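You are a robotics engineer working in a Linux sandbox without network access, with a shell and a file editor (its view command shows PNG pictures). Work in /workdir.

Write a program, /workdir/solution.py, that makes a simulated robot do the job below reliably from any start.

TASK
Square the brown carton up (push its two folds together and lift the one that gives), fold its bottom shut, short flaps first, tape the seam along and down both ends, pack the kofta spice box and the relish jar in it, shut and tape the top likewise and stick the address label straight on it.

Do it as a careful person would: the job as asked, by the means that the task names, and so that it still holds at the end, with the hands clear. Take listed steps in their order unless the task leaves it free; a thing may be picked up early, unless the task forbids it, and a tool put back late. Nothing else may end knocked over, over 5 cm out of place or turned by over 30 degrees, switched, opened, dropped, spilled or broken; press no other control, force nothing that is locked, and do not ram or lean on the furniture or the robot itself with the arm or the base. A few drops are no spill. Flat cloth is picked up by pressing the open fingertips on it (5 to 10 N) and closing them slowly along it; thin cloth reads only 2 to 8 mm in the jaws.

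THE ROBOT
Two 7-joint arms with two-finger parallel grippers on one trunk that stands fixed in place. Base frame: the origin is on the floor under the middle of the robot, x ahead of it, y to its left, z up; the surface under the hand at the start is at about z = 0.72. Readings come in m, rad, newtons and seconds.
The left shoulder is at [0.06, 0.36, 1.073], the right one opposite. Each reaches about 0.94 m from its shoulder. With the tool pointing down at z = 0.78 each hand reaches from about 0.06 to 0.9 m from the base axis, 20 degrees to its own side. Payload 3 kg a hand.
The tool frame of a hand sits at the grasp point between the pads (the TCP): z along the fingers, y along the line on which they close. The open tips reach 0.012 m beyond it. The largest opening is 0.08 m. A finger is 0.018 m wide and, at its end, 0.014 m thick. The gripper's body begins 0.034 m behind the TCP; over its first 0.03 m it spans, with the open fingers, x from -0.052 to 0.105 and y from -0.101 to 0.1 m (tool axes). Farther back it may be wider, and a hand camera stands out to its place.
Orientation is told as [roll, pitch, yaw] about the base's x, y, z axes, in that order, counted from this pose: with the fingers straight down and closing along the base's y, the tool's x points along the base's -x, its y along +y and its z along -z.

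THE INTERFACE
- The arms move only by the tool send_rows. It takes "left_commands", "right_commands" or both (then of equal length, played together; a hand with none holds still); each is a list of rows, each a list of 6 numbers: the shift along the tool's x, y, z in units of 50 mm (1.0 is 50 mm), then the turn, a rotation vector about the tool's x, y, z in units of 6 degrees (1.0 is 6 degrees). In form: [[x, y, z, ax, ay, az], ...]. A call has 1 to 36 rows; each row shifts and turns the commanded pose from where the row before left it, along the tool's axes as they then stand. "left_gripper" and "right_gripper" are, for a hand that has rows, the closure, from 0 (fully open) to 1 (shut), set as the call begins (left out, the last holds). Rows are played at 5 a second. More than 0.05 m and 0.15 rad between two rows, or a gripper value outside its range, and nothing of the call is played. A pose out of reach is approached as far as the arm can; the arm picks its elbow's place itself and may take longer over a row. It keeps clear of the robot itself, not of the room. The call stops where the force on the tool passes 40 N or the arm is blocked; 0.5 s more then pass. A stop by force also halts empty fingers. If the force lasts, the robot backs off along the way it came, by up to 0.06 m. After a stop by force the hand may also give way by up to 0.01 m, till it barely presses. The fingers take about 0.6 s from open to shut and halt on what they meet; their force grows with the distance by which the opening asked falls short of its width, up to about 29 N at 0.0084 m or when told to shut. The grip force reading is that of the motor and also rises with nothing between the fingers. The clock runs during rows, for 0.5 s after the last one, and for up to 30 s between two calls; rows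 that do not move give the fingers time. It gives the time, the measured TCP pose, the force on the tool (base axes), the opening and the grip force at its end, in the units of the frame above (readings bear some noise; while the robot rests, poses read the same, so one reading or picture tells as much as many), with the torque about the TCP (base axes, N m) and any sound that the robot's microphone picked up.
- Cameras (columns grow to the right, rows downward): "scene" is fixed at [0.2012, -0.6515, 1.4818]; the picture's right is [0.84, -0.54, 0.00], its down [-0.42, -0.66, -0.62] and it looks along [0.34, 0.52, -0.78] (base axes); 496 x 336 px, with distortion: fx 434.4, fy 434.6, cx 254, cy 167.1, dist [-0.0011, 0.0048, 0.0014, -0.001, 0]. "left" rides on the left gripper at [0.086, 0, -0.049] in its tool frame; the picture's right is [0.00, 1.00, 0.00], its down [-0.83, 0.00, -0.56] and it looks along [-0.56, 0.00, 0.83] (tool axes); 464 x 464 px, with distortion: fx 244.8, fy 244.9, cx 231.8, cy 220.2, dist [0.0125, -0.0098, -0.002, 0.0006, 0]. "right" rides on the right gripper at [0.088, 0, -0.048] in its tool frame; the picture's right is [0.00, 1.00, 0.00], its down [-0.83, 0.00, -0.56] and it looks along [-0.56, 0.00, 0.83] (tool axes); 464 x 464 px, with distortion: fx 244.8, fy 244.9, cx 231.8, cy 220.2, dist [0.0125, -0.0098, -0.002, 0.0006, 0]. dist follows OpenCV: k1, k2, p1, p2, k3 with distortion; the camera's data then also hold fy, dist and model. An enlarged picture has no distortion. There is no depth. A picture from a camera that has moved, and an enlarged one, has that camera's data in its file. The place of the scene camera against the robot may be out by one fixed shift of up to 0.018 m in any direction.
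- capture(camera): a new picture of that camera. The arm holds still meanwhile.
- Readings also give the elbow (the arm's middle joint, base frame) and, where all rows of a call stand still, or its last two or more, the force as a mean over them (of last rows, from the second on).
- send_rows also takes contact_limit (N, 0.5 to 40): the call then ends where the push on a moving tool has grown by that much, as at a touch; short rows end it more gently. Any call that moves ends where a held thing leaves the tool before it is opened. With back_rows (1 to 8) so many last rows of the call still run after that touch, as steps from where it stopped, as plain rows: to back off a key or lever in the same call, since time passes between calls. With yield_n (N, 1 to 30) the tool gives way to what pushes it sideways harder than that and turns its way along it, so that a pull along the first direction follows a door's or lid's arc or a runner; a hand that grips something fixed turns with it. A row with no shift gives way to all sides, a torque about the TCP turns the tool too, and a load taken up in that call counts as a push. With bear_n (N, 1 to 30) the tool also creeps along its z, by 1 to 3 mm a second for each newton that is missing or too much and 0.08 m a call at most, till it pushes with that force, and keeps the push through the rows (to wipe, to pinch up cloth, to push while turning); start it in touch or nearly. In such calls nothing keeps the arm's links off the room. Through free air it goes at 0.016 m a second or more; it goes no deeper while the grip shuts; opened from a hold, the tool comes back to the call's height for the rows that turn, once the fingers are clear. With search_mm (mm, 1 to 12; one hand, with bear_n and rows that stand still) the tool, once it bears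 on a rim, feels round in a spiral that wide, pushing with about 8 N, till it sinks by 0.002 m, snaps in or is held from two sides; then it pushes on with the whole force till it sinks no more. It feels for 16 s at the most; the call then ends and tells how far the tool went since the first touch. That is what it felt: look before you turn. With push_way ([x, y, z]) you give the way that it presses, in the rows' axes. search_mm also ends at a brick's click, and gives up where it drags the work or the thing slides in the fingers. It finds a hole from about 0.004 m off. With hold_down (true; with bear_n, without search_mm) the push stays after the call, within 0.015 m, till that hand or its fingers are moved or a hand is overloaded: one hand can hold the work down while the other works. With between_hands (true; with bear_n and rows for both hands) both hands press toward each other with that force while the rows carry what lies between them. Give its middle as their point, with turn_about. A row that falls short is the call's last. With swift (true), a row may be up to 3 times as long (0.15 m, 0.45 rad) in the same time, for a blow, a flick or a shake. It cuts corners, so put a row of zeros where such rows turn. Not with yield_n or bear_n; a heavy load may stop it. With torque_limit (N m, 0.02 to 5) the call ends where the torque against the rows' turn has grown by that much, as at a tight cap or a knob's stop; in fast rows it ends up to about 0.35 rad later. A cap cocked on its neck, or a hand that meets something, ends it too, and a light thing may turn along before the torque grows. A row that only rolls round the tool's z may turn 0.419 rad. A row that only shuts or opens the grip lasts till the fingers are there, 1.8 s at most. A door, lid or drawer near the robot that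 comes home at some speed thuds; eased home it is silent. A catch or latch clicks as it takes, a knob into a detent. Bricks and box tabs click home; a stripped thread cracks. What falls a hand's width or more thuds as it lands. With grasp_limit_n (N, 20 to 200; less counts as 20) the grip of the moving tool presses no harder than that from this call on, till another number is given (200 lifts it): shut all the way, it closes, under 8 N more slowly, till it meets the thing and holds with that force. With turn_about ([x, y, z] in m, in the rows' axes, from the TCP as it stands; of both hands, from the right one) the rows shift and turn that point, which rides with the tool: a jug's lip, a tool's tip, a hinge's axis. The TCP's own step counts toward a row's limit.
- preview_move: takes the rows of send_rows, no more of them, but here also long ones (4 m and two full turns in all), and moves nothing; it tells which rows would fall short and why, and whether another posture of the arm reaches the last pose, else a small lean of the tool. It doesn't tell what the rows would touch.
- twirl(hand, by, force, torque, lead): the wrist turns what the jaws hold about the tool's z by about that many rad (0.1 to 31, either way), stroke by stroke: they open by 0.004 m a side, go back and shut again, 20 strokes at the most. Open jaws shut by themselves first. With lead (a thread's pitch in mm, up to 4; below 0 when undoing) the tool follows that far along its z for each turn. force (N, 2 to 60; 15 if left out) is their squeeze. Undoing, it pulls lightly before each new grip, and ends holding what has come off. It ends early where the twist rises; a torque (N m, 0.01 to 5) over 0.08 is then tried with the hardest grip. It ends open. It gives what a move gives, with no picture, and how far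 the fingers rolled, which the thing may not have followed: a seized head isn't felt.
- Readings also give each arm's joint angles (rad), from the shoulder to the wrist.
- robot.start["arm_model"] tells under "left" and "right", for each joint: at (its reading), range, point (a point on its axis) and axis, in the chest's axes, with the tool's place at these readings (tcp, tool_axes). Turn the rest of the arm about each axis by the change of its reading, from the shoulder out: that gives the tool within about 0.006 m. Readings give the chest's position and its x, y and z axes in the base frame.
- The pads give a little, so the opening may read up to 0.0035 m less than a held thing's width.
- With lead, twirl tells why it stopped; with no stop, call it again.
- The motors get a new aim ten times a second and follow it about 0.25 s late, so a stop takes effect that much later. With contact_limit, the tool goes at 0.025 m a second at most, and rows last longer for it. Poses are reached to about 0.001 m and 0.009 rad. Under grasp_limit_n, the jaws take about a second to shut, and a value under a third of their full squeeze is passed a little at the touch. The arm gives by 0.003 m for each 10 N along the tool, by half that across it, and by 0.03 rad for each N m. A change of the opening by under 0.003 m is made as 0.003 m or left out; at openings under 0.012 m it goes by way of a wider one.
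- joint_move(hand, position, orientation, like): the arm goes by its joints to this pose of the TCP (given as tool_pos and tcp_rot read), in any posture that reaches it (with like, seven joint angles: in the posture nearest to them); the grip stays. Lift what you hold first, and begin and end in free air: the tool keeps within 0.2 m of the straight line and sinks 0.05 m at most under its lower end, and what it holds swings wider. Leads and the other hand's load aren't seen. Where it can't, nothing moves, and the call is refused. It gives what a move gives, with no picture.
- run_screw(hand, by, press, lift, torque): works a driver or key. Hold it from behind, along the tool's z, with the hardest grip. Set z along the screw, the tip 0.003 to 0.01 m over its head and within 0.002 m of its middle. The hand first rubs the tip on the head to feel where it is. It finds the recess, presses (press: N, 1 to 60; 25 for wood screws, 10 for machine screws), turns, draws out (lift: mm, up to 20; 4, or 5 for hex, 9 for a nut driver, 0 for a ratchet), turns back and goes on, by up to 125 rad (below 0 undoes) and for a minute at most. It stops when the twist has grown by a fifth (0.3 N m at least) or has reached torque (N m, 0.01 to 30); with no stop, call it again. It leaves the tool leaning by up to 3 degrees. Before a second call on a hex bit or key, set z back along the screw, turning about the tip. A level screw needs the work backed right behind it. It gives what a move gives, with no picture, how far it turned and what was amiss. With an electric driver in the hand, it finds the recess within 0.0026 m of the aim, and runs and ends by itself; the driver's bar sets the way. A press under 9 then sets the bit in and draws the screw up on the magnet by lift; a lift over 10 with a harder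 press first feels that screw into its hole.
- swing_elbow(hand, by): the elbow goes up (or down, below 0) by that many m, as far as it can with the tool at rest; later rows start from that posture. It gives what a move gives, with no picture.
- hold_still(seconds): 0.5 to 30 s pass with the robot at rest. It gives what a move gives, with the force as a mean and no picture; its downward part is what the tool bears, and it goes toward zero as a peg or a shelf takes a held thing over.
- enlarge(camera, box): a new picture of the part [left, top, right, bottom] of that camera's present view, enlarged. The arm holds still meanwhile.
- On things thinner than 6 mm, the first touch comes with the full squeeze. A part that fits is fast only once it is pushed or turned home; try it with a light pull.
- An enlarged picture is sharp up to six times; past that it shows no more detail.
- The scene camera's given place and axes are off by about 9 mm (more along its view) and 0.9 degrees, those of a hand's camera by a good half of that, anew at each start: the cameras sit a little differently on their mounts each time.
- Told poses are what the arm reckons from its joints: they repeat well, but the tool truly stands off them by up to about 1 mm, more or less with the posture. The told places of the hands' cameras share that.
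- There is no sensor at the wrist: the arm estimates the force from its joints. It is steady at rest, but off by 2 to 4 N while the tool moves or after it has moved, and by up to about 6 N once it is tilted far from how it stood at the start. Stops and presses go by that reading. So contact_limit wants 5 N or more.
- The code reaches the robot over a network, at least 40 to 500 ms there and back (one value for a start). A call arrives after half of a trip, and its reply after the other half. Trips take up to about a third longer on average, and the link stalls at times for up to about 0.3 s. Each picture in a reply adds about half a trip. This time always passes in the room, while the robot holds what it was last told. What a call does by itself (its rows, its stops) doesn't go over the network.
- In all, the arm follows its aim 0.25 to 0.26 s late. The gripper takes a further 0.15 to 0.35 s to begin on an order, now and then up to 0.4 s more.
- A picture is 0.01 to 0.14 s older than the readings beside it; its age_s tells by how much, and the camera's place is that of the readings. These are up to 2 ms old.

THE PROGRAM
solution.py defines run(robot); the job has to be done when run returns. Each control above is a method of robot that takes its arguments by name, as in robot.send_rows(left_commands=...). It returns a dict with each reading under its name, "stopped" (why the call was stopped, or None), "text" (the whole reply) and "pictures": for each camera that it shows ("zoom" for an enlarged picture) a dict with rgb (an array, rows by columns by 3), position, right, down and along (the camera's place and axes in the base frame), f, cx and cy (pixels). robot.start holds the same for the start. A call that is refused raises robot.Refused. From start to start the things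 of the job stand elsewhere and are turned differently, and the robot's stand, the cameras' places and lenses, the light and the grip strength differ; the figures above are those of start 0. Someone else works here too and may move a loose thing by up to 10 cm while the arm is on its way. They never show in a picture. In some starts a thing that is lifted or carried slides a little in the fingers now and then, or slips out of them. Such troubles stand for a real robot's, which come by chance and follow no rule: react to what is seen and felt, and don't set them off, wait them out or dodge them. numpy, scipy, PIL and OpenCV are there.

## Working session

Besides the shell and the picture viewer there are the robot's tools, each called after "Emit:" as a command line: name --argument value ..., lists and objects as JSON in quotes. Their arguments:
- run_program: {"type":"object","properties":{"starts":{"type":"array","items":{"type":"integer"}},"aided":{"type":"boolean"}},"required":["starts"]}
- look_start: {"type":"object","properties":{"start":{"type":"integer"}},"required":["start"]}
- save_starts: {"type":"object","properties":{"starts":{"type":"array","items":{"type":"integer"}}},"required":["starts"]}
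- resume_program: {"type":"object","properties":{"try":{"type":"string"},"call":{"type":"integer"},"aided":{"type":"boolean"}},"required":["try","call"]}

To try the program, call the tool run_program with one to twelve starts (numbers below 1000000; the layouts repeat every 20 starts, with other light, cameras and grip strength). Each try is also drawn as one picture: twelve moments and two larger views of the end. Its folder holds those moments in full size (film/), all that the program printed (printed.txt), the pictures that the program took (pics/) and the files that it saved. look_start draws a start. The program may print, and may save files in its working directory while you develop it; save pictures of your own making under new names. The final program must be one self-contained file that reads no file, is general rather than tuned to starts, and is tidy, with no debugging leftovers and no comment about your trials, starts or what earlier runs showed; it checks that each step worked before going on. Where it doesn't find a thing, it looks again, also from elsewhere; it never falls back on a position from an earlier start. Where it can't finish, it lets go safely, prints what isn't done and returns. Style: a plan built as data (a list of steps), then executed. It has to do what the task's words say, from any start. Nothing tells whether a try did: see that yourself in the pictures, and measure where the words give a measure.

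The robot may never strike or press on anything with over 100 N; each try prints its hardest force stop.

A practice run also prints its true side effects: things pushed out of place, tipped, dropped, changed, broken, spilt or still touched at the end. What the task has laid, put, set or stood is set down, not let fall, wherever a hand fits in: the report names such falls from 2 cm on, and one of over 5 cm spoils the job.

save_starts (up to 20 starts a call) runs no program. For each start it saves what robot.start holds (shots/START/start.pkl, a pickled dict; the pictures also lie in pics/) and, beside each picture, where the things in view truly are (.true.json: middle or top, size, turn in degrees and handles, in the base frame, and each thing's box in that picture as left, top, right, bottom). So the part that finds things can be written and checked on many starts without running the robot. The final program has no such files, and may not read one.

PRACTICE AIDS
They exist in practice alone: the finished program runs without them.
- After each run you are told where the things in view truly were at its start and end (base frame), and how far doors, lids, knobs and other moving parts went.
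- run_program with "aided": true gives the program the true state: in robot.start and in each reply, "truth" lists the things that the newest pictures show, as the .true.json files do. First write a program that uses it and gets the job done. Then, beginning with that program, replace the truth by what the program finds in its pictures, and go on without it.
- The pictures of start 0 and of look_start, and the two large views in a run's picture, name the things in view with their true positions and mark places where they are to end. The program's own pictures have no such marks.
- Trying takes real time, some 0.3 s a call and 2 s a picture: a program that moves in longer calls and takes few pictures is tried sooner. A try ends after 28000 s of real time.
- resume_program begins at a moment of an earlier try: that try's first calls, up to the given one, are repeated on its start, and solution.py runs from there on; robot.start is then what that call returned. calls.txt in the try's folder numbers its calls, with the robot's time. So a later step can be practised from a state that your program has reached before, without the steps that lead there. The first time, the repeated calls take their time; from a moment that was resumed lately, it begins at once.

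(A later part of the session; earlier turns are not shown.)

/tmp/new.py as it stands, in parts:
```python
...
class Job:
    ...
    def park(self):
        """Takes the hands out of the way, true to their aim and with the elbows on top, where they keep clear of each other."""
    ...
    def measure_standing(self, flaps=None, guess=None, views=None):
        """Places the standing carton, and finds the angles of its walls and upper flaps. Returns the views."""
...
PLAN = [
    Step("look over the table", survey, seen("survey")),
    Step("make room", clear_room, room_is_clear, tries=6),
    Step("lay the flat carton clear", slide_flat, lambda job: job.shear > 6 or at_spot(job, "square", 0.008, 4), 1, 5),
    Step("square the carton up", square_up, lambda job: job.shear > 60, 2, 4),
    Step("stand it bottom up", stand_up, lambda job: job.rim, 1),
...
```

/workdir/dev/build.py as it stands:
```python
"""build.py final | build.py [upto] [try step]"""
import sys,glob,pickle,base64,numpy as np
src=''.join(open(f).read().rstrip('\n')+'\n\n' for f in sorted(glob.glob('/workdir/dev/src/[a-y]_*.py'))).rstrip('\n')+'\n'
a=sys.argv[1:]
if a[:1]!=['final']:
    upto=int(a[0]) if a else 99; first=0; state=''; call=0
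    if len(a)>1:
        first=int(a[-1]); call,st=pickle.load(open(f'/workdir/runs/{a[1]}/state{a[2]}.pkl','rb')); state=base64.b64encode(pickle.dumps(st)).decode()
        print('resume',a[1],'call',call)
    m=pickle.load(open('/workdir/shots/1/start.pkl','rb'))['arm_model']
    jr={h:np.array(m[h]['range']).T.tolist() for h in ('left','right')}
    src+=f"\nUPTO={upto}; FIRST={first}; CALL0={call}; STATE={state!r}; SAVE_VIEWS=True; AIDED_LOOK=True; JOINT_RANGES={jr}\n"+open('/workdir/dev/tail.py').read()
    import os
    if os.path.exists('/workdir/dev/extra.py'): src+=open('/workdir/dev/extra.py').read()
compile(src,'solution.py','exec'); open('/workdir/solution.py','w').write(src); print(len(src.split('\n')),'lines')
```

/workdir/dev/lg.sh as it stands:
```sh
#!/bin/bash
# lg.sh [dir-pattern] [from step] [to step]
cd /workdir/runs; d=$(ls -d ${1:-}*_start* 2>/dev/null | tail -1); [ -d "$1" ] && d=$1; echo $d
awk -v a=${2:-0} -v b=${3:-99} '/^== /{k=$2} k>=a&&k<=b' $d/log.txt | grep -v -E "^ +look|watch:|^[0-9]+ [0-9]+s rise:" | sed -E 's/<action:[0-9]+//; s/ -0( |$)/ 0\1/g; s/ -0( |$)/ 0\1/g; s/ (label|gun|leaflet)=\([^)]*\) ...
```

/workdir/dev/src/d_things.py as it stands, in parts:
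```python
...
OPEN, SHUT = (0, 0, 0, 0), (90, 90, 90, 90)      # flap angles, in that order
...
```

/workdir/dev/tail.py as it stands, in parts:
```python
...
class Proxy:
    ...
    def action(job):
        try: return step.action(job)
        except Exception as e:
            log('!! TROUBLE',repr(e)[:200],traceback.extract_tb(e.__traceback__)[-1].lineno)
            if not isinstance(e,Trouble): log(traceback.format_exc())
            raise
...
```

```bash
cd /workdir/dev; W=240 ./lg.sh 121_start247 10 11
```

```text
121_start247
== 10 turn it upright (call 170)
171 380s park:1184<_parked:2180 |L 402 249 1079 F 1 1 -1 w79.7 e-1 |R 449 -521 1082 F 1 2 -1 w80.0 e-0 | c 442 -169 846 y-149 t90 w87 t 0 0 ? 1 
172 381s take_posture:848<untwist:1191 |L 400 250 1080 F 0 0 0 w79.7 e-0 | = 
173 382s take_posture:848<untwist:1191 |R 451 -520 1079 F 0 0 -1 w80.0 e-0 | = 
177 389s turn_over:1606<_parked:2180 |L 395 -162 912 F 3 3 -1 w47.7 e8 j5:0.24 |R 504 -347 912 F 1 0 -3 w48.0 e1 | = 
178 390s turn_over:1609<_parked:2180 |L 395 -162 851 F 2 2 1 w47.7 e11 j5:0.27 |R 504 -347 851 F 1 0 -3 w48.0 e2 | = 
179 392s turn_over:1610<_parked:2180 |L 404 -176 850 F -4 14 5 w47.7 e11 j5:0.27 |R 496 -335 852 F 5 -12 -6 w48.0 e2 | c 443 -171 846 y-149 t90 w87 t 0 0 0 1 
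180 396s turn_over:1611<_parked:2180 |L 490 -138 882 F 0 14 -1 w48.0 e15 |R 530 -316 885 F 2 -12 -1 w48.3 e-4 | c 490 -155 840 y98 t87 w87 t 0 0 0 1 
181 398s turn_over:1612<_parked:2180 |L 491 -138 875 F 4 2 1 w47.7 e15 |R 530 -317 878 F 1 -1 -3 w48.0 e-4 | c 490 -154 833 y102 t89 w87 t 0 0 0 1  STOP stopped in row 6 (left hand): the force on the tool changed by as much as was asked; th
182 399s turn_over:1613<_parked:2180 |L 487 -123 871 F 3 2 -1 w47.7 e15 |R 531 -331 870 F 0 -2 -3 w48.0 e-4 | c 492 -162 834 y-78 t93 w87 t 0 0 0 1 
183 402s turn_over:1609<_parked:2180 |L 452 -131 854 F 2 2 -1 w47.7 e10 |R 492 -339 854 F 2 -1 -4 w48.0 e1 | = 
184 403s turn_over:1610<_parked:2180 |L 456 -145 852 F -1 18 4 w47.4 e10 |R 490 -326 854 F 1 -14 -1 w48.3 e1 | c 495 -152 834 y-79 t92 w87 t 0 0 0 1 
185 407s turn_over:1611<_parked:2180 |L 440 -148 820 F -8 13 -1 w48.0 e28 j5:0.07 |R 535 -305 823 F 11 -10 -3 w48.3 e-3 | c 431 -172 780 y29 t87 w88 t 0 0 0 1 
186 409s turn_over:1612<_parked:2180 |L 440 -149 813 F 0 4 1 w47.7 e29 j5:0.09 |R 535 -306 813 F 2 -2 -2 w48.0 e-3 | c 430 -171 772 y29 t90 w88 t 0 0 0 1  STOP stopped in row 8 (right hand): the force on the tool changed by as much as was a
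187 410s turn_over:1613<_parked:2180 |L 434 -132 808 F 2 2 -1 w47.7 e28 j5:0.08 |R 540 -317 809 F 1 -1 -4 w48.0 e-3 | = 
188 414s turn_over:1615<_parked:2180 |L 415 -132 1040 F 4 3 0 w47.7 e1 |R 527 -336 1040 F 2 0 -2 w48.0 e5 | = 
   cpu 5s  carton=(0.470,-0.237,29)[-1,-1,0] jar=(0.550,0.150,0)[0,-0] box=(0.405,0.079,60)[-0,-0,-0] sh 92 fl 2 0 2 2 | c 430 -171 772 y29 t90 w88 t 0 0 0 1
== 11 spread the top open (call 192)
193 425s park:1184 |L 400 249 1081 F 1 1 0 w79.7 e-1 |R 450 -520 1080 F -2 2 -1 w80.0 e-2 | = 
194 425s take_posture:848<untwist:1191 |L 400 250 1080 F 0 -1 0 w79.7 e-0 | = 
195 426s take_posture:848<untwist:1191 |R 450 -520 1080 F -3 1 -2 w80.0 e-1 | = 
196 431s splay_long_flaps:1741 |L 441 -190 960 F 0 2 -1 w0.0 e8 |R 498 -286 957 F -2 -1 -2 w0.0 e-1 | = 
197 432s splay_long_flaps:1742 |L 441 -190 900 F 0 2 0 w0.0 e9 |R 498 -286 897 F -2 0 -1 w0.0 e-1 | = 
198 437s splay_long_flaps:1743 |L 403 -121 831 F 2 -2 3 w0.0 e8 |R 537 -357 828 F -2 1 4 w0.0 e-2 | c 431 -173 772 y29 t90 w88 t 0 0 -98 -100 
199 438s splay_long_flaps:1744 |L 415 -143 886 F 2 1 -1 w0.0 e8 |R 523 -334 884 F 0 0 0 w0.0 e-1 | c 431 -172 772 y29 t90 w88 t 0 0 -49 -50 
   drift left -1.8 0.4 1.5 0.39
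   cpu 4s  carton=(0.470,-0.238,29)[-1,-0,0] jar=(0.550,0.150,0)[0,-0] box=(0.405,0.079,60)[-0,-0,-0] sh 92 fl -51 1 -49 2 | c 431 -172 772 y29 t90 w88 t 0 0 -49 -50
```

```bash
cd /workdir/dev; cat > extra.py <<'EOF'
_to=PLAN[10]
def _parked(job):
    job.park(); job.measure_standing(SHUT); job.spots['work']=job.spots['work']._replace(yaw=35); _to.action(job)
PLAN[10]=_to._replace(action=_parked); FULL=list(PLAN)
EOF
python build.py 11 120_start247 10
```

```text
resume 120_start247 call 170
2182 lines
```

Emit:
resume_program --try "120_start247" --call 170 --aided true

```text
start 247: the program ran to its end; ended at 423 s after 22 calls; force stops 0; side effects: none; picture: runs/122_start247/film.png
truly, at the start (base frame, m): brown carton middle [0.489, -0.215, 0.722], turned -86.0 degrees; kofta spice box middle [0.405, 0.08, 0.74], turned 60.0 degrees; brown carton inside top [0.444, -0.219, 0.798], turned -86.0 degrees; relish jar middle [0.4, -0.021, 0.752], turned 126.0 degrees; address label middle [0.587, -0.024, 0.795], turned -91.0 degrees; label feeder middle [0.613, -0.025, 0.757], turned -91.0 degrees; brown carton back bottom flap middle [0.411, -0.371, 0.731], turned to 0.0 degrees (shut 90.0, open 0.0); brown carton back wall middle [0.5, -0.365, 0.731], turned to 178.0 degrees (shut 90.0, open 0.0); red tape gun middle [0.477, -0.559, 0.749], turned 11.0 degrees; brown carton back top flap middle [0.588, -0.358, 0.731], turned to 0.0 degrees (shut 90.0, open 0.0); brown carton front bottom flap middle [0.4, -0.222, 0.722], turned to 0.0 degrees (shut 90.0, open 0.0); brown carton left bottom flap middle [0.402, -0.186, 0.728], turned to 0.0 degrees (shut 90.0, open 0.0); brown carton left top flap middle [0.571, -0.174, 0.728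], turned to 0.0 degrees (shut 90.0, open 0.0); brown carton left wall middle [0.486, -0.18, 0.728], turned to 2.0 degrees (shut 90.0, open 0.0); brown carton front top flap middle [0.577, -0.209, 0.722], turned to 0.0 degrees (shut 90.0, open 0.0)
truly, at the end (base frame, m): brown carton middle [0.424, -0.175, 0.772], turned 34.0 degrees; kofta spice box middle [0.405, 0.08, 0.74], turned 60.0 degrees; relish jar middle [0.55, 0.15, 0.752], turned 127.0 degrees; address label middle [0.587, -0.024, 0.795], turned -91.0 degrees; brown carton front top flap middle [0.424, -0.175, 0.861], turned to -0.0 degrees (shut 90.0, open 0.0); brown carton left top flap middle [0.377, -0.299, 0.857], turned to 0.1 degrees (shut 90.0, open 0.0); brown carton back top flap middle [0.515, -0.297, 0.861], turned to 1.0 degrees (shut 90.0, open 0.0); brown carton right top flap middle [0.562, -0.173, 0.857], turned to -0.0 degrees (shut 90.0, open 0.0); brown carton left wall middle [0.377, -0.299, 0.772], turned to 87.5 degrees (shut 90.0, open 0.0); brown carton back wall middle [0.516, -0.298, 0.772], turned to 92.5 degrees (shut 90.0, open 0.0); brown carton left bottom flap middle [0.408, -0.276, 0.726], turned to 89.9 degrees (shut 90.0, open 0.0); brown carton front bottom flap middle [0.445, -0.206, 0.722], turned to 90.2 degrees (shut 90.0, open 0.0); brown carton right wall middle [0.562, -0.174, 0.772], turned to 87.5 degrees (shut 90.0, open 0.0); red tape gun middle [0.475, -0.62, 0.749], turned 12.0 degrees; brown carton right bottom flap middle [0.532, -0.196, 0.726], turned to 89.9 degrees (shut 90.0, open 0.0); label feeder middle [0.613, -0.025, 0.757], turned -91.0 degrees
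truly, parts that move: brown carton back bottom flap turns from 90 (shut) to 0 (open) degrees: 0 at the start, 0 to 90.3 on the way, 90.2 at the end; brown carton back wall turns from 90 (shut) to 0 (open) degrees: 178 at the start, 92.5 to 178 on the way, 92.5 at the end; brown carton back top flap turns from 90 (shut) to 0 (open) degrees: 0 at the start, 0 to 1 on the way, 1 at the end; brown carton front bottom flap turns from 90 (shut) to 0 (open) degrees: 0 at the start, 0 to 90.3 on the way, 90.2 at the end; brown carton left bottom flap turns from 90 (shut) to 0 (open) degrees: 0 at the start, 0 to 90 on the way, 89.9 at the end; brown carton left top flap turns from 90 (shut) to 0 (open) degrees: 0 at the start, 0 to 0.1 on the way, 0.1 at the end; brown carton left wall turns from 90 (shut) to 0 (open) degrees: 2 at the start, 2 to 87.5 on the way, 87.5 at the end; brown carton front top flap turns from 90 (shut) to 0 (open) degrees: 0 at the start, 0 to 1 on the way, -0 at the end
Stopped, as end of the practice. Not done: spread the top open; pack the spice box; pack the relish jar; fold
```

```bash
cd /workdir/dev; W=200 ./lg.sh 122_start247 10 10 | tail -9
```

```text
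181 398s turn_over:1612<_parked:2180 |L 491 -139 876 F 4 3 2 w47.7 e14 |R 530 -318 878 F 1 -2 -3 w48.0 e-4 | c 490 -155 834 y101 t89 w87 t 0 0 0 1  STOP stopped in row 6 (left hand): the force on the 
182 399s turn_over:1613<_parked:2180 |L 487 -122 870 F 3 2 -1 w47.7 e14 |R 531 -331 870 F 0 -2 -3 w48.0 e-4 | c 490 -156 834 y-78 t93 w87 t 0 0 0 1 
183 401s turn_over:1609<_parked:2180 |L 452 -130 853 F 2 2 -1 w47.7 e9 |R 492 -339 853 F 1 0 -4 w48.0 e1 | = 
184 403s turn_over:1610<_parked:2180 |L 456 -144 853 F 1 16 3 w47.4 e9 |R 489 -325 854 F 0 -14 0 w48.6 e1 | c 492 -152 834 y-79 t92 w87 t 0 0 0 1 
185 407s turn_over:1611<_parked:2180 |L 432 -150 820 F -8 13 -1 w48.0 e46 j5:0.02 tw0.9 |R 540 -298 822 F 11 -10 -3 w48.3 e-3 | c 424 -174 782 y34 t88 w88 t 0 0 0 1 
186 409s turn_over:1612<_parked:2180 |L 432 -151 810 F 2 4 0 w47.7 e47 j5:0.04 tw0.9 |R 541 -299 811 F 1 -3 -2 w48.0 e-3 | c 424 -175 772 y34 t90 w88 t 0 0 0 1  STOP stopped in row 9 (left hand): the 
187 410s turn_over:1613<_parked:2180 |L 426 -136 809 F 2 2 -1 w47.7 e47 j5:0.04 tw0.9 |R 547 -310 809 F -1 0 -4 w48.0 e-2 | = 
188 414s turn_over:1615<_parked:2180 |L 406 -137 1040 F 3 1 -1 w47.7 e3 j5:0.28 |R 535 -331 1040 F 0 0 -2 w48.0 e7 | = 
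   cpu 5s  carton=(0.469,-0.237,34)[-0,-0,0] jar=(0.550,0.150,0)[0,-0] box=(0.405,0.079,60)[-0,-0,-0] sh 91 fl 2 0 1 2 | c 424 -175 772 y34 t90 w88 t 0 0 0 1
```

```bash
cd /workdir/dev; rm extra.py; cat src/m_close.py; W=200 ./lg.sh 120_start247 8 9; sed -n 135,168p /workdir/runs/119_start247/calls.txt | tr '\n' ';'
```

```text
# ---------------------------------------------------------------- steps: flaps and tape

def fold_by_edge(job, hand, flap):
    """Takes a long flap by its edge and folds it flat; the push is mostly downward, so the carton stays put."""
    arms, start = job.arms, min(flap.angle, 55)

    def on_edge(angle, push=0.0015):
        return flap.on_edge(angle, hand_axes(flap.out, lean=np.interp(angle, (-20, 0, 60), (33, 25, 35))), push)

    arms.fly(hand, on_edge(start, -0.008).raised(0.05), on_edge(start, -0.008), grip=1, step=0.03, rest=1)
    arms.go(hand, on_edge(start), step=0.005, rest=2)
    arms.go(hand, *map(on_edge, np.arange(start + 3, 60, 3)), step=0.005)
    arms.go(hand, *[flap.on_face(angle, radius, hand_axes(flap.out, lean=38))
                    for angle, radius in ((65, 0.062), (75, 0.05), (85, 0.045), (92, 0.042))], step=0.006, rest=2)


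def fold_long_flaps(job):
    """The left hand holds the short flaps down while the right folds one long flap; then it folds the other."""
    arms, carton = job.arms, job.carton
    left, right = job.flap(LEFT_SIDE), job.flap(RIGHT_SIDE)
    holding = tip_at(carton.at(0, 0.03, job.rim - 0.008), hand_axes(carton.across, lean=12))
    waiting = Pose(right.hinge + right.out * 0.08 + Z * 0.17, hand_axes(right.out, lean=25))
    arms.fly_both([holding.raised(0.14), waiting], grips=(0, 1))
    if left.angle < 25:
        arms.go("left", holding.raised(0.06), step=0.03)
        arms.go("left", holding, step=0.006, rest=2)
        fold_by_edge(job, "right", right)
        arms.go("left", holding.raised(0.04), holding.raised(0.13), step=0.02)
        fold_by_edge(job, "left", left)
    else:
        fold_by_edge(job, "left", left)
        fold_by_edge(job, "right", right)
    arms.go_both([arms.aim[hand].moved(Z * 0.09 + flap.out * 0.02) for hand, flap in zip(HANDS, (left, right))], step=0.015)
    job.measure_standing((45, 85, 45, 85))


def hold_seam(job, along):
    """The left fingers, one on each long flap, press them flat."""
    pose = astride_seam(job.carton, job.rim, along)
    job.arms.fly("left", pose.moved(Z * 0.11 + job.carton.across * 0.03), pose.raised(0.055), grip=0)
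    job.arms.go("left", pose, step=0.006, rest=1)


def way_to_give(job):
    """How far to the right of its home the gun is to lie, so that the hands can turn the carton over."""
    room = job.carton.at(z=0) + working_room(job.carton.yaw)
    return max(GUN_ASIDE, key=lambda way: min(clearance(room, blocks_of("gun", job.rightward(job.gun_home, way))), 0.025))


def lay_gun_back(job, spare=0.0):
    """Takes the gun off the carton sideways and carries it back, low over the table but for the height to spare."""
    arms, (_, _, rest) = job.arms, job.held
    start, carton = arms.aim["right"].raised(spare), job.carton
    along, across, _ = (start.p - carton.at()) @ carton.axes
    way_out = max(0, 0.15 + across)
    beside = start.moved(-carton.across * way_out - carton.along * np.clip(along, 0, way_out))
    arms.go("right", start, beside, *[pose.raised(spare) for pose in skimming(beside, rest)], step=0.035, spin=6)
    set_down(job, rest)


def tape_seam(job):
    """Runs the gun up the far end, along the seam and down the near end, cuts the tape and lays the gun back."""
    arms, carton = job.arms, job.carton
    aside = Pose(carton.at(0, 0.26, job.rim + 0.17), hand_axes(carton.across))
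    wall, top = END + ROLLER_RADIUS, CARD / 2 + ROLLER_RADIUS

    def roll(*ways, **options):
        arms.go("right", *[gun_on(carton, job.rim, *way) for way in ways], **options)

    arms.fly_both([astride_seam(carton, job.rim, -0.09).moved(Z * 0.17 + carton.across * 0.06), PARK["right"]], grips=(0, None))
    grasp = take(job, "gun", "right", moving_grasps)
    job.gun_home = job.gun_home or job.rightward(job.places["gun"], -job.gun_aside)
    job.gun_aside = way_to_give(job) if job.rim == RIM_INVERTED else 0.0
    resting = job.rightward(job.gun_home, job.gun_aside)
    job.held = ("gun", "right", moving_grasps("gun", resting)[0])
    handle = handle_in(job.look("right"))
    above = gun_on(carton, job.rim, wall + 0.015, 0.04, 84)
    beside = above.moved(-(carton.across + carton.along) * 0.16)
    arms.go("right", grasp.raised(0.003), *skimming(grasp, beside), step=0.035, spin=6)
    hold_seam(job, -0.09)
    for pose in (beside, above):
        arms.go("right", pose, step=0.035, rest=1)
        require(not has_slid(handle, handle_in(job.look("right"))), "the gun has slid in the fingers")
    arms.lift_elbow("right", 0.1)

    roll((wall + 0.012, -0.06, 84), step=0.02)
    roll((wall - 0.009, -0.06, 84), (wall - 0.011, -0.04, 78), (wall - 0.013, -0.02, 74), (wall - 0.014, -0.005, 74),
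         step=0.004, rest=1)
    roll((wall + 0.004, 0, 76), (wall, 0.021, 82), (0.102, 0.021, 85), step=0.005)
    roll((0.102, top - 0.002, 85), (0.082, top - 0.003, 85), step=0.003, rest=1)
    arms.go("left", arms.aim["left"].raised(0.08))
    arms.fly("left", aside)
    roll((0.078, top - 0.004, 60), (0.07, top - 0.005, 50), step=0.005, spin=4)
    roll((0, top - 0.005, 50), (-0.085, top - 0.005, 42), step=0.008)
    hold_seam(job, 0.05)
    roll((-0.11, top - 0.004, 40), (-0.124, top - 0.003, 40), (-0.132, 0.003, 40), (-0.132, -0.008, 40), step=0.004)
    roll((0.006 - wall, -0.006, 38), (0.011 - wall, -0.03, 35), (0.016 - wall, -0.058, 33), step=0.005)
    arms.heard = ""
    roll((0.008 - wall, -0.058, 46), (0.001 - wall, -0.058, 57), spin=3, rest=2)
    roll((-wall - 0.02, -0.058, 50), step=0.015)
    if "snap" not in arms.heard:
        roll((-wall - 0.02, 0.05, 50), step=0.015)
    arms.go("left", arms.aim["left"].raised(0.12), step=0.03)
    lay_gun_back(job)
    job.note("gun", resting)
    job.gun_home = None
    views = job.watch(carton.at(z=job.rim), (carton.yaw + 28, carton.yaw - 140))
    job.measure_standing(SHUT, views=views)
    require(tape_shows(views, job.carton, job.rim), "the tape doesn't lie as it should")
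    job.seen_done.add(job.rim)


def splay_long_flaps(job):
    """Bends the long flaps outward, to make way for the hand that packs."""
    arms = job.arms
    flaps = job.flap(LEFT_SIDE), job.flap(RIGHT_SIDE)

    def inside(angle, gap=0.0):
        return [flap.on_face(angle, 0.062, hand_axes(flap.out, lean=15), -1, gap) for flap in flaps]

    start = max(flap.angle for flap in flaps)
    arms.fly_both([pose.raised(0.06) for pose in inside(start, 0.012)], grips=(1, 1), rest=2)
    arms.go_both(inside(start, 0.012), step=0.03)
    arms.go_both(*map(inside, np.linspace(start, -100, 11)), step=0.008, rest=1)
    arms.go_both(*map(inside, (-80, -60, -40)), step=0.025)
    job.inside = interior(job.measure_standing((-50, 0, -50, 0)), job.carton)


def fold_short_flap(job, hand, which):
    """One hand folds a short top flap in, past level, so that it springs back no farther than half way."""
    arms, flap = job.arms, job.flap(which)
    camera_way, start = job.carton.across * (1 if hand == "left" else -1), flap.angle

    def folding(angle, push=0.0015):
        R = turn(np.cross(Z, camera_way), -8) @ hand_axes(camera_way, flap.out, np.clip(90 - angle, 0, 25))
        radius = np.interp(angle, (105, 120), (0.062, 0.052))
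        return flap.on_edge(angle, R, push) if angle < 66 else flap.on_face(angle, radius, R)

    arms.fly_both([folding(start, -0.008).raised(0.07) if each == hand else PARK[each] for each in HANDS], grips=(1, 1))
    arms.go(hand, folding(start, -0.008), step=0.03, rest=1)
    arms.go(hand, folding(start), step=0.005, rest=2)
    arms.go(hand, *map(folding, np.linspace(start, 120, 40)), step=0.006, rest=2)
    arms.go(hand, *map(folding, (100, 80)), folding(50, -0.01), folding(50, -0.01).raised(0.08), step=0.02)
    job.measure_standing(np.where(np.arange(4) == which, 62, job.flaps))


def raise_long_flaps(job):
    """Both hands stand the splayed long flaps up again."""
    arms = job.arms
    flaps = job.flap(LEFT_SIDE), job.flap(RIGHT_SIDE)

    def outside(angle, gap=0.0):
        return [flap.beside_edge(angle, gap) for flap in flaps]

    start = min(flap.angle for flap in flaps)
    arms.fly_both([pose.raised(0.1) for pose in outside(start, 0.016)], outside(start, 0.016), grips=(1, 1))
    arms.go_both(*map(outside, np.linspace(start, 5, 12)), step=0.007, rest=2)
    arms.go_both(outside(-20), outside(-40), step=0.02)
    job.measure_standing((-16, 62, -16, 62))
120_start247
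== 8 fold the bottom's long flaps (call 110)
111 239s fold_long_flaps:1641 |L 454 -209 1041 F 2 0 -1 w80.0 e5 |R 548 -372 1068 F -2 2 -4 w0.0 e-0 | = 
112 241s fold_long_flaps:1643 |L 456 -209 961 F 1 1 0 w80.0 e6 | = 
113 244s fold_long_flaps:1644 |L 455 -210 903 F 1 0 5 w80.0 e7 | c 441 -166 846 y-151 t90 w87 b 95 96 -2 -13 t 0 0 0 1 
114 248s fold_by_edge:1628<fold_long_flaps:1645 |R 522 -327 988 F 0 -1 0 w0.0 e-1 | c 441 -165 846 y-151 t90 w87 b 95 96 -2 -13 t 0 0 0 1 
115 249s fold_by_edge:1629<fold_long_flaps:1645 |R 520 -324 982 F -2 -3 4 w0.0 e-1 | = 
116 254s fold_by_edge:1630<fold_long_flaps:1645 |R 480 -253 945 F 1 0 4 w0.0 e-1 | c 441 -165 846 y-151 t90 w87 b 95 96 -2 61 t 0 0 0 1 
117 257s fold_by_edge:1631<fold_long_flaps:1645 |R 487 -266 914 F -3 5 5 w0.0 e-1 | c 442 -168 846 y-151 t90 w87 b 95 96 -1 90 t 0 0 -2 4 
118 259s fold_long_flaps:1646 |L 455 -208 1031 F 1 1 -2 w80.0 e5 | c 443 -169 846 y-151 t90 w87 b 90 90 -1 90 t 0 0 -2 4 
119 262s fold_by_edge:1628<fold_long_flaps:1647 |L 428 -162 992 F 2 1 -1 w0.0 e3 | c 443 -169 846 y-151 t90 w87 b 90 90 -1 90 t 0 0 -1 4 
120 263s fold_by_edge:1629<fold_long_flaps:1647 |L 431 -166 984 F 2 2 2 w0.0 e4 | = 
121 268s fold_by_edge:1630<fold_long_flaps:1647 |L 461 -220 951 F 0 1 8 w0.0 e5 | c 443 -169 846 y-151 t90 w87 b 90 90 55 90 t 0 0 0 4 
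122 270s fold_by_edge:1631<fold_long_flaps:1647 |L 454 -209 917 F 2 -4 7 w0.0 e5 | c 442 -167 846 y-151 t90 w87 b 90 90 86 90 t 0 0 1 3 
123 272s fold_long_flaps:1651 |L 444 -190 1003 F 2 2 -1 w0.0 e5 |R 497 -284 1002 F 0 3 -2 w0.0 e-0 | c 443 -170 846 y-150 t90 w88 b 88 89 43 52 t 0 0 1 2 
   cpu 4s  carton=(0.479,-0.238,30)[0,0,-0] jar=(0.550,0.150,0)[0,-0] box=(0.405,0.079,60)[-0,-0,-0] sh 87 fl 54 90 46 32 | c 443 -170 846 y-150 t90 w88 b 88 89 43 52 t 0 0 1 2
== 9 tape the bottom (call 128)
129 283s tape_seam:1688 |L 371 -232 1073 F 0 0 0 w79.7 e6 |R 449 -521 1081 F -3 0 -1 w79.7 e-2 | = 
130 286s take:1379<tape_seam:1689 |R 448 -582 887 F -1 1 -2 w55.7 e0 | = 
   drift right -1.8 -0.6 1.1 0.20
   fit confirm:1229<take:1381 [ 0.4766 -0.5586 11.2503] 0.53
132 288s take:1383<tape_seam:1689 |R 448 -582 806 F 0 1 0 w55.7 e2 | = 
   fit confirm:1229<take:1381 [ 0.4752 -0.558  12.105 ] 0.42
134 292s take:1383<tape_seam:1689 |R 447 -582 746 F -2 2 -1 w55.7 e2 | = 
135 294s take:1387<tape_seam:1689 |R 447 -582 746 F -2 2 -1 w21.8 e2 | =  inhand -33 17 -3 t0
   handle 148 388 0 grip 42.3 gun in hand -33.2 16.7 -2.9 tilt 0
138 300s tape_seam:1697 |R 554 -377 950 F 1 0 -5 w21.8 e6 | = 
139 302s hold_seam:1658<tape_seam:1698 |L 401 -284 958 F 0 1 -1 w79.7 e9 | = 
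140 305s hold_seam:1659<tape_seam:1698 |L 402 -286 912 F 1 -1 14 w78.7 e9 | c 442 -169 846 y-150 t90 w88 b 90 90 89 88 t 0 0 2 2 
141 307s tape_seam:1700 |R 554 -375 1112 F 0 2 -8 w21.8 e6 | c 442 -169 846 y-150 t90 w88 b 90 90 90 88 t 0 0 2 2 
   handle 147 388 0 grip 41.7 gun in hand -33.5 17.4 -3.3 tilt 90
144 310s tape_seam:1700 |R 612 -156 1110 F 1 0 -8 w21.8 e9 | c 442 -169 846 y-150 t90 w88 b 90 90 90 89 t 0 0 2 1 
   drift right 0.4 1.1 -2.6 0.32
   handle 147 388 0 grip 41.4 gun in hand -33.0 17.5 -3.3 tilt 90
147 311s lift_elbow:844<tape_seam:1702 |R 612 -157 1110 F 2 0 -8 w21.8 e9 | c 442 -169 846 y-150 t90 w87 b 90 90 90 89 t 0 0 2 1 
148 312s roll:1686<tape_seam:1704 |R 609 -160 1013 F 0 0 -6 w21.8 e10 | = 
149 318s roll:1686<tape_seam:1705 |R 562 -187 1069 F 6 4 -7 w22.1 e7 | c 440 -170 848 y-150 t90 w87 b 90 90 90 89 t 0 0 2 1 heard: rip, rip
150 322s roll:1686<tape_seam:1707 |R 581 -175 1094 F 0 -2 -6 w21.8 e8 | c 442 -169 846 y-150 t90 w87 b 90 90 90 89 t 0 0 2 1 
151 324s roll:1686<tape_seam:1708 |R 563 -184 1088 F 2 0 2 w21.8 e7 | c 442 -168 846 y-150 t90 w87 t 0 0 2 1 heard: rip
152 326s tape_seam:1709 |L 401 -283 983 F 1 1 1 w79.7 e8 | = 
153 329s tape_seam:1710 |L 350 -13 1066 F 1 0 0 w79.7 e-4 | = 
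154 335s roll:1686<tape_seam:1711 |R 463 -243 1064 F 1 0 1 w21.8 e4 | = heard: rip
155 340s roll:1686<tape_seam:1712 |R 310 -331 1050 F 0 -1 -1 w21.8 e1 | = heard: rip, rip, rip, rip
156 344s hold_seam:1658<tape_seam:1713 |L 523 -214 958 F 0 0 1 w79.7 e13 | = 
157 347s hold_seam:1659<tape_seam:1713 |L 524 -215 911 F -1 2 12 w79.7 e13 | c 442 -169 846 y-150 t90 w87 t 0 0 1 1 
158 351s roll:1686<tape_seam:1714 |R 265 -358 1027 F 1 -1 -8 w21.8 e1 | c 443 -170 846 y-150 t90 w87 t 0 0 1 1 heard: rip
159 355s roll:1686<tape_seam:1715 |R 268 -356 964 F -10 -4 -3 w22.4 e1 | c 445 -169 846 y-149 t90 w87 t 0 0 1 1 heard: rip, rip
160 358s roll:1686<tape_seam:1717 |R 310 -332 1005 F -3 -2 -3 w22.1 e1 | = heard: snap
161 359s roll:1686<tape_seam:1718 |R 276 -352 995 F 1 0 -6 w21.8 e1 | = 
162 361s tape_seam:1721 |L 523 -214 1022 F 2 1 -2 w79.7 e13 | c 442 -169 846 y-149 t90 w87 t 0 0 1 1 
163 368s lay_gun_back:1675<tape_seam:1722 |R 445 -644 751 F -1 2 -4 w21.8 e-2 | = 
164 369s set_down:1410<lay_gun_back:1676 |R 445 -643 746 F -1 2 -4 w21.8 e-2 | = 
165 371s release:1400<set_down:1411 |R 445 -644 746 F -1 1 0 w56.0 e-2 | = 
   tape_shows True
   cpu 1s  carton=(0.479,-0.237,31)[0,-1,-0] jar=(0.550,0.150,0)[0,-0] box=(0.405,0.079,60)[-0,-0,-0] sh 88 fl 88 91 126 90 | c 442 -169 846 y-149 t90 w87 t 0 0 1 1
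135 308.2 s send_rows;136 310.6 s send_rows;137 312.8 s send_rows;138 315.6 s send_rows;139 317.0 s send_rows;140 321.4 s send_rows;141 323.8 s send_rows;142 325.9 s send_rows;143 326.6 s send_rows;144 329.1 s send_rows;145 329.1 s capture;146 329.3 s capture;147 336.6 s send_rows;148 339.8 s send_rows;149 339.9 s capture;150 341.2 s send_rows;151 341.3 s capture;152 344.6 s send_rows;153 346.9 s send_rows;154 347.0 s capture;155 352.6 s send_rows;156 355.2 s send_rows;157 361.5 s send_rows;158 362.5 s send_rows;159 365.6 s send_rows;160 368.2 s send_rows;161 369.0 s send_rows;162 370.8 s send_rows;163 374.6 s send_rows;164 375.9 s joint_move;165 377.2 s joint_move;166 379.6 s send_rows;167 379.6 s capture;168 379.8 s capture;
```

```bash
cd /workdir/dev; cat src/a_geom.py src/p_pack.py
```

```text
"""Erect a flat carton, tape its bottom, pack it, tape its top and label it, with two arms.

The hand cameras find everything; the job is the list PLAN at the end of this file.
Lengths are in metres, angles in degrees, all in the base frame.
"""
from collections import Counter
from contextlib import suppress
from functools import lru_cache, partial
from itertools import product
from typing import Callable, NamedTuple

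import cv2
import numpy as np
from scipy.ndimage import gaussian_filter1d, map_coordinates
from scipy.optimize import least_squares
from scipy.spatial.transform import Rotation

# ---------------------------------------------------------------- dimensions

TABLE = 0.72
LENGTH, WIDTH, HEIGHT, FLAP, CARD = 0.22, 0.15, 0.101, 0.076, 0.0035   # carton, inside
SIDE, END = WIDTH / 2 + CARD, LENGTH / 2 + CARD          # outer faces, from the middle
SIDE_HINGE, END_HINGE = SIDE - CARD / 2, END - CARD / 2
FLUTE_PITCH = 0.017
SHORT_DROP = 0.004                                       # short flaps hinge lower than long ones
RIM_INVERTED = TABLE + FLAP + HEIGHT                     # upper hinges when it stands on its flaps
RIM_UPRIGHT = TABLE + HEIGHT + 0.0015
LID = RIM_UPRIGHT + CARD / 2
FLOOR = 0.0045                                           # the long flaps, between the short ones
JAR_RADIUS, JAR_HEIGHT = 0.026, 0.064
BOX_SIZE = np.array([0.085, 0.045, 0.040])
THICKNESS = {"jar": 2 * JAR_RADIUS, "box": BOX_SIZE[1], "gun": 0.0225, "carton": CARD}     # between the jaws
OPENING = {"jar": 0.072, "box": 0.063, "gun": 0.056, "carton": 0.032}
LABEL_LENGTH, LABEL_WIDTH, LABEL_Z = 0.114, 0.076, TABLE + 0.075
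LABEL_ACROSS = 0.034                                     # its place on the lid, as on the leaflet
TIP = 0.012                                              # fingertips beyond the TCP
SHOULDER = {"left": np.array([0.06, 0.36, 1.073]), "right": np.array([0.06, -0.36, 1.073])}
HANDS = ("left", "right")


class Trouble(Exception):
    """Something did not go as planned."""


TROUBLES = (Trouble, ValueError, IndexError)             # the last two come of a picture with nothing to measure in it


def require(condition, complaint):
    if not condition:
        raise Trouble(complaint)


# ---------------------------------------------------------------- geometry

X, Y, Z = np.eye(3)
FINGERS_DOWN = np.diag([-1.0, 1.0, -1.0])


def vec(*values):
    return np.array(values, float)


def unit(v):
    return v / np.linalg.norm(v)


def sin(angle):
    return np.sin(np.radians(angle))


def cos(angle):
    return np.cos(np.radians(angle))


def turn(axis, angle):
    return Rotation.from_rotvec(unit(axis) * np.radians(angle)).as_matrix()


def heading(yaw):
    return vec(cos(yaw), sin(yaw), 0)


def yaw_of(way):
    return np.degrees(np.arctan2(way[1], way[0]))


def wrap(angle, period=360):
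    return (angle + period / 2) % period - period / 2


class Pose(NamedTuple):
    """Place and axes of a tool."""
    p: np.ndarray
    R: np.ndarray

    @property
    def wrist(self):
        return self.p - self.R[:, 2] * 0.21

    def moved(self, shift):
        return Pose(self.p + shift, self.R)

    def raised(self, rise):
        return self.moved(Z * rise)

    def unlikeness(self, other):
        return np.abs(other.R - self.R).sum() + 10 * np.linalg.norm(other.p - self.p)

    def at_height(self, z):
        return self.raised(z - self.p[2])


class Place(NamedTuple):
    """Where a thing stands on the table; `along` is its long axis."""
    x: float
    y: float
    yaw: float = 0.0

    @property
    def along(self):
        return heading(self.yaw)

    @property
    def across(self):
        return heading(self.yaw + 90)

    @property
    def axes(self):
        return np.column_stack([self.along, self.across, Z])

    def at(self, along=0.0, across=0.0, z=TABLE):
        return vec(self.x, self.y, z) + self.along * along + self.across * across

    def shifted(self, along, across=0.0, yaw=0.0):
        return Place(*self.at(along, across)[:2], self.yaw + yaw)

    def distance(self, other):
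        return np.hypot(self.x - other.x, self.y - other.y)


def hand_axes(camera_way, lean_way=None, lean=0.0):
    """Tool axes: fingers down and the camera towards camera_way, then leaned towards lean_way."""
    upright = np.column_stack([camera_way, np.cross(-Z, camera_way), -Z])
    return turn(np.cross(Z, camera_way if lean_way is None else lean_way), lean) @ upright


def tip_at(point, R):
    """The pose that has the middle of the fingertips' end face at the point."""
    return Pose(point - R[:, 2] * TIP, R)


def touching(point, normal, R):
    """The pose in which the leading edge of the shut fingertips touches a surface at the point."""
    lead = np.clip(8 * (R.T @ -normal)[:2], -1, 1) * (0.009, 0.014)
    return Pose(point - R @ vec(*lead, TIP), R)


def flap_ways(out, angle):
    """Direction from the hinge to the edge, and the outer normal, of a flap folded in by the angle."""
    return Z * cos(angle) - out * sin(angle), out * cos(angle) + Z * sin(angle)


class Block(NamedTuple):
    """A box in space."""
    centre: np.ndarray
    axes: np.ndarray
    half: np.ndarray

    @classmethod
    def spanning(cls, origin, axes, *ranges):
        low, high = np.array(ranges, float).T
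        return cls(origin + axes @ (low + high) / 2, axes, (high - low) / 2)

    @classmethod
    def standing(cls, place, *ranges):
        return cls.spanning(place.at(), place.axes, *ranges)

    def distance(self, points):
        beyond = np.abs((points - self.centre) @ self.axes) - self.half
        return np.linalg.norm(np.maximum(beyond, 0), axis=-1) + np.minimum(beyond.max(-1), 0)

    def points(self, spacing=0.016):
        lines = [np.linspace(-h, h, int(np.ceil(2 * h / spacing)) + 1) for h in self.half]
        grid = np.stack(np.meshgrid(*lines), -1).reshape(-1, 3)
        return self.centre + grid[np.isclose(np.abs(grid), self.half).any(1)] @ self.axes.T

    def faces(self):
        u, v, w = (self.axes * self.half).T
        return [quad(self.centre + s * c - a - b, 2 * a, 2 * b)
                for a, b, c in ((u, v, w), (v, w, u), (w, u, v)) for s in (-1, 1)]


def quad(corner, one, other):
    return np.array([corner, corner + one, corner + one + other, corner + other])


def disc(centre, radius, corners=20):
    angles = np.arange(corners) * 360 / corners
    return centre + radius * np.column_stack([cos(angles), sin(angles), 0 * angles])


# ---------------------------------------------------------------- steps: packing and labelling

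def now_inside(job, name):
    """Whether something new shows in the carton; it then counts as packed."""
    inside = interior(job.measure_standing(), job.carton)
    if changed_area(job.inside, inside) > 0.0005:
        job.inside = inside
        job.seen_done.add(name)
    return name in job.seen_done


def pack(job, name, side):
    """The right hand stands the thing on the carton's floor, against the long wall on that side."""
    arms = job.arms
    arrange(job, name)
    arms.fly("left", ASIDE["left"])
    grasp = take(job, name, "right", packing_grasps)
    out = job.carton.across * side
    half = JAR_RADIUS if name == "jar" else BOX_SIZE[0] / 2
    pose = packing_grasp(name, job.carton.shifted(0, side * (WIDTH / 2 - half - 0.002)), out, FLOOR)
    inward = pose.moved(-out * 0.009)
    arms.go("right", grasp.raised(0.008), grasp.raised(0.024), grasp.raised(0.2), step=0.035)
    arms.fly("right", inward.raised(0.195), step=0.035, rest=1)
    arms.go("right", inward.raised(0.075), pose.raised(0.05), step=0.02)
    set_down(job, pose)
    arms.go("right", pose.raised(0.05), inward.raised(0.1), step=0.02)
    require(now_inside(job, name), f"the {name} is not in the carton")


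def labelling_shift(job):
    """How far the shut carton is to go right and ahead, so that the left arm has room to peel and lay the label."""
    peeling = hand_points([label_pinch(job.places["label"], back) for back in (0, 0.04)], 0.036)

    def worth(shift):
        place = job.carton.shifted(shift[1], -shift[0])
        shut = Block.standing(place, (-END, END), (-SIDE, SIDE), (0, LID - TABLE))
        wrist_room = np.linalg.norm(label_held(place, -0.085, 0.034, 39).wrist - SHOULDER["right"]) - 0.225
        room = min(wrist_room, clearance(peeling, [shut]), clearance(shut.points(), job.blocks_besides("carton")))
        return min(room, 0.02) - 0.05 * sum(shift)

    return max(product(np.arange(0, 0.09, 0.01), repeat=2), key=worth)


def push_aside(job):
    """The open left fingers push the shut carton by its left wall, then by its near end."""
    arms, carton = job.arms, job.carton
    for way, out, wall in zip(labelling_shift(job), (carton.across, -carton.along), (SIDE, END)):
        if way > 0:
            touch = Pose(carton.at(z=job.rim - 0.018) + out * (wall + 0.011), hand_axes(out, lean=8))
            ready = touch.moved(out * 0.012)
            arms.rise()
            arms.fly_both([ready.raised(0.12), PARK["right"]], (ready, None), grips=(0.15, None))
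            arms.go("left", touch.moved(-out * way), step=0.005, rest=1)
            arms.go("left", ready.moved(-out * way))
            carton = Place(*(carton.at() - out * way)[:2], carton.yaw)
    job.measure_standing(SHUT, carton)


def peel_label(job):
    """The left fingers take the label by its overhanging end and peel it off the feeder."""
    arms, label = job.arms, job.places["label"]
    arms.fly_both([tip_at(label.at(-0.1, 0, 0.98), pitched(label.along, 55)), PARK["right"]], grips=(0.55, 1), rest=1)
    label = job.seek("label", [job.look("left")], near=label)
    ready, pinch = label_pinch(label, 0.04), label_pinch(label)
    arms.fly("left", ready.raised(0.1), ready, rest=1)
    job.confirm("label", "left")
    arms.go("left", pinch, step=0.015, rest=1)
    arms.go("left", grip=1, rest=4)
    job.label_in_hand = True
    peeling = ((0.005, 0.01), (0.015, 0.03), (0.03, 0.06), (0.05, 0.12))
    arms.go("left", *[pinch.moved(Z * up - label.along * back) for back, up in peeling], step=0.008, rest=1)
    view = job.look("left")
    job.label_in_hand = not view.share(view.white, label_faces(label)) > 0.5
    require(job.label_in_hand, "the label is still on the feeder")


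def lay_label(job):
    """The left hand lays the label's free end on the lid, and lets go once the right pins it down."""
    arms, carton = job.arms, job.carton
    holding = partial(label_held, carton)

    def pinning(up):
        return touching(carton.at(0.022, LABEL_ACROSS - 0.004, LID + up), Z, hand_axes(heading(carton.yaw + 112), lean=-38))

    arms.rise("left", height=1.0)
    arms.fly("left", holding(-0.035, 0.17, 30), holding(-0.035, 0.1, 30), step=0.03, rest=2)
    lowering = ((-0.035, 0.06, 30), (-0.045, 0.045, 33), (-0.051, 0.03, 36), (-0.053, 0.0235, 38))
    arms.go("left", *[holding(*way) for way in lowering], step=0.006, spin=3, rest=1)
    with suppress(Trouble):
        arms.fly("right", *[pinning(up).moved(-carton.across * aside) for up, aside in ((0.13, 0.12), (0.05, 0.045), (0.014, 0))])
        arms.go("right", pinning(-0.002), step=0.0015, contact_limit=8)
        arms.go("right", arms.aim["right"].raised(-0.003), step=0.0015, rest=1)
    arms.go("left", grip=0.9, rest=3)
    job.label_in_hand = False
    arms.go("left", holding(-0.07, 0.029, 39), holding(-0.085, 0.034, 39), step=0.006)
    arms.go("left", holding(-0.085, 0.1, 45).moved(carton.across * 0.1))
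    arms.fly("left", PARK["left"])
    arms.go("right", arms.aim["right"].raised(0.06))


def press_label(job):
    """The right fingertips dab the label on: shut along its middle, then open along its sides."""
    arms, carton = job.arms, job.carton

    def dabbing(along, up):
        return tip_at(carton.at(along, LABEL_ACROSS, LID + up), hand_axes(-carton.along))

    for grip in (1, 0.52):
        arms.fly("right", dabbing(0.037, 0.06), dabbing(0.037, 0.015), grip=grip, rest=2)
        for along in np.arange(0.037, -0.06, -0.016):
            arms.go("right", dabbing(along, 0.008))
            with suppress(Trouble):
                arms.go("right", dabbing(along, -0.002), step=0.0013, rest=1, contact_limit=8)
            arms.go("right", dabbing(along, 0.008))
        arms.go("right", dabbing(-0.059, 0.06))
    views = job.measure_standing(SHUT)
    on_lid = LABEL._replace(faces=partial(label_faces, z=LID))
    values, found = fit_outline(views, on_lid, job.carton.shifted(-0.014, LABEL_ACROSS), (0.02, 0.02, 10))
    require(found > 0.4 and abs(values[2] - job.carton.yaw) < 6, "the label doesn't lie straight on the lid")
    job.seen_done.add("label")
```

```bash
cd /workdir/dev; python build.py final; cp ../solution.py final_123.txt
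```

```text
2033 lines
```

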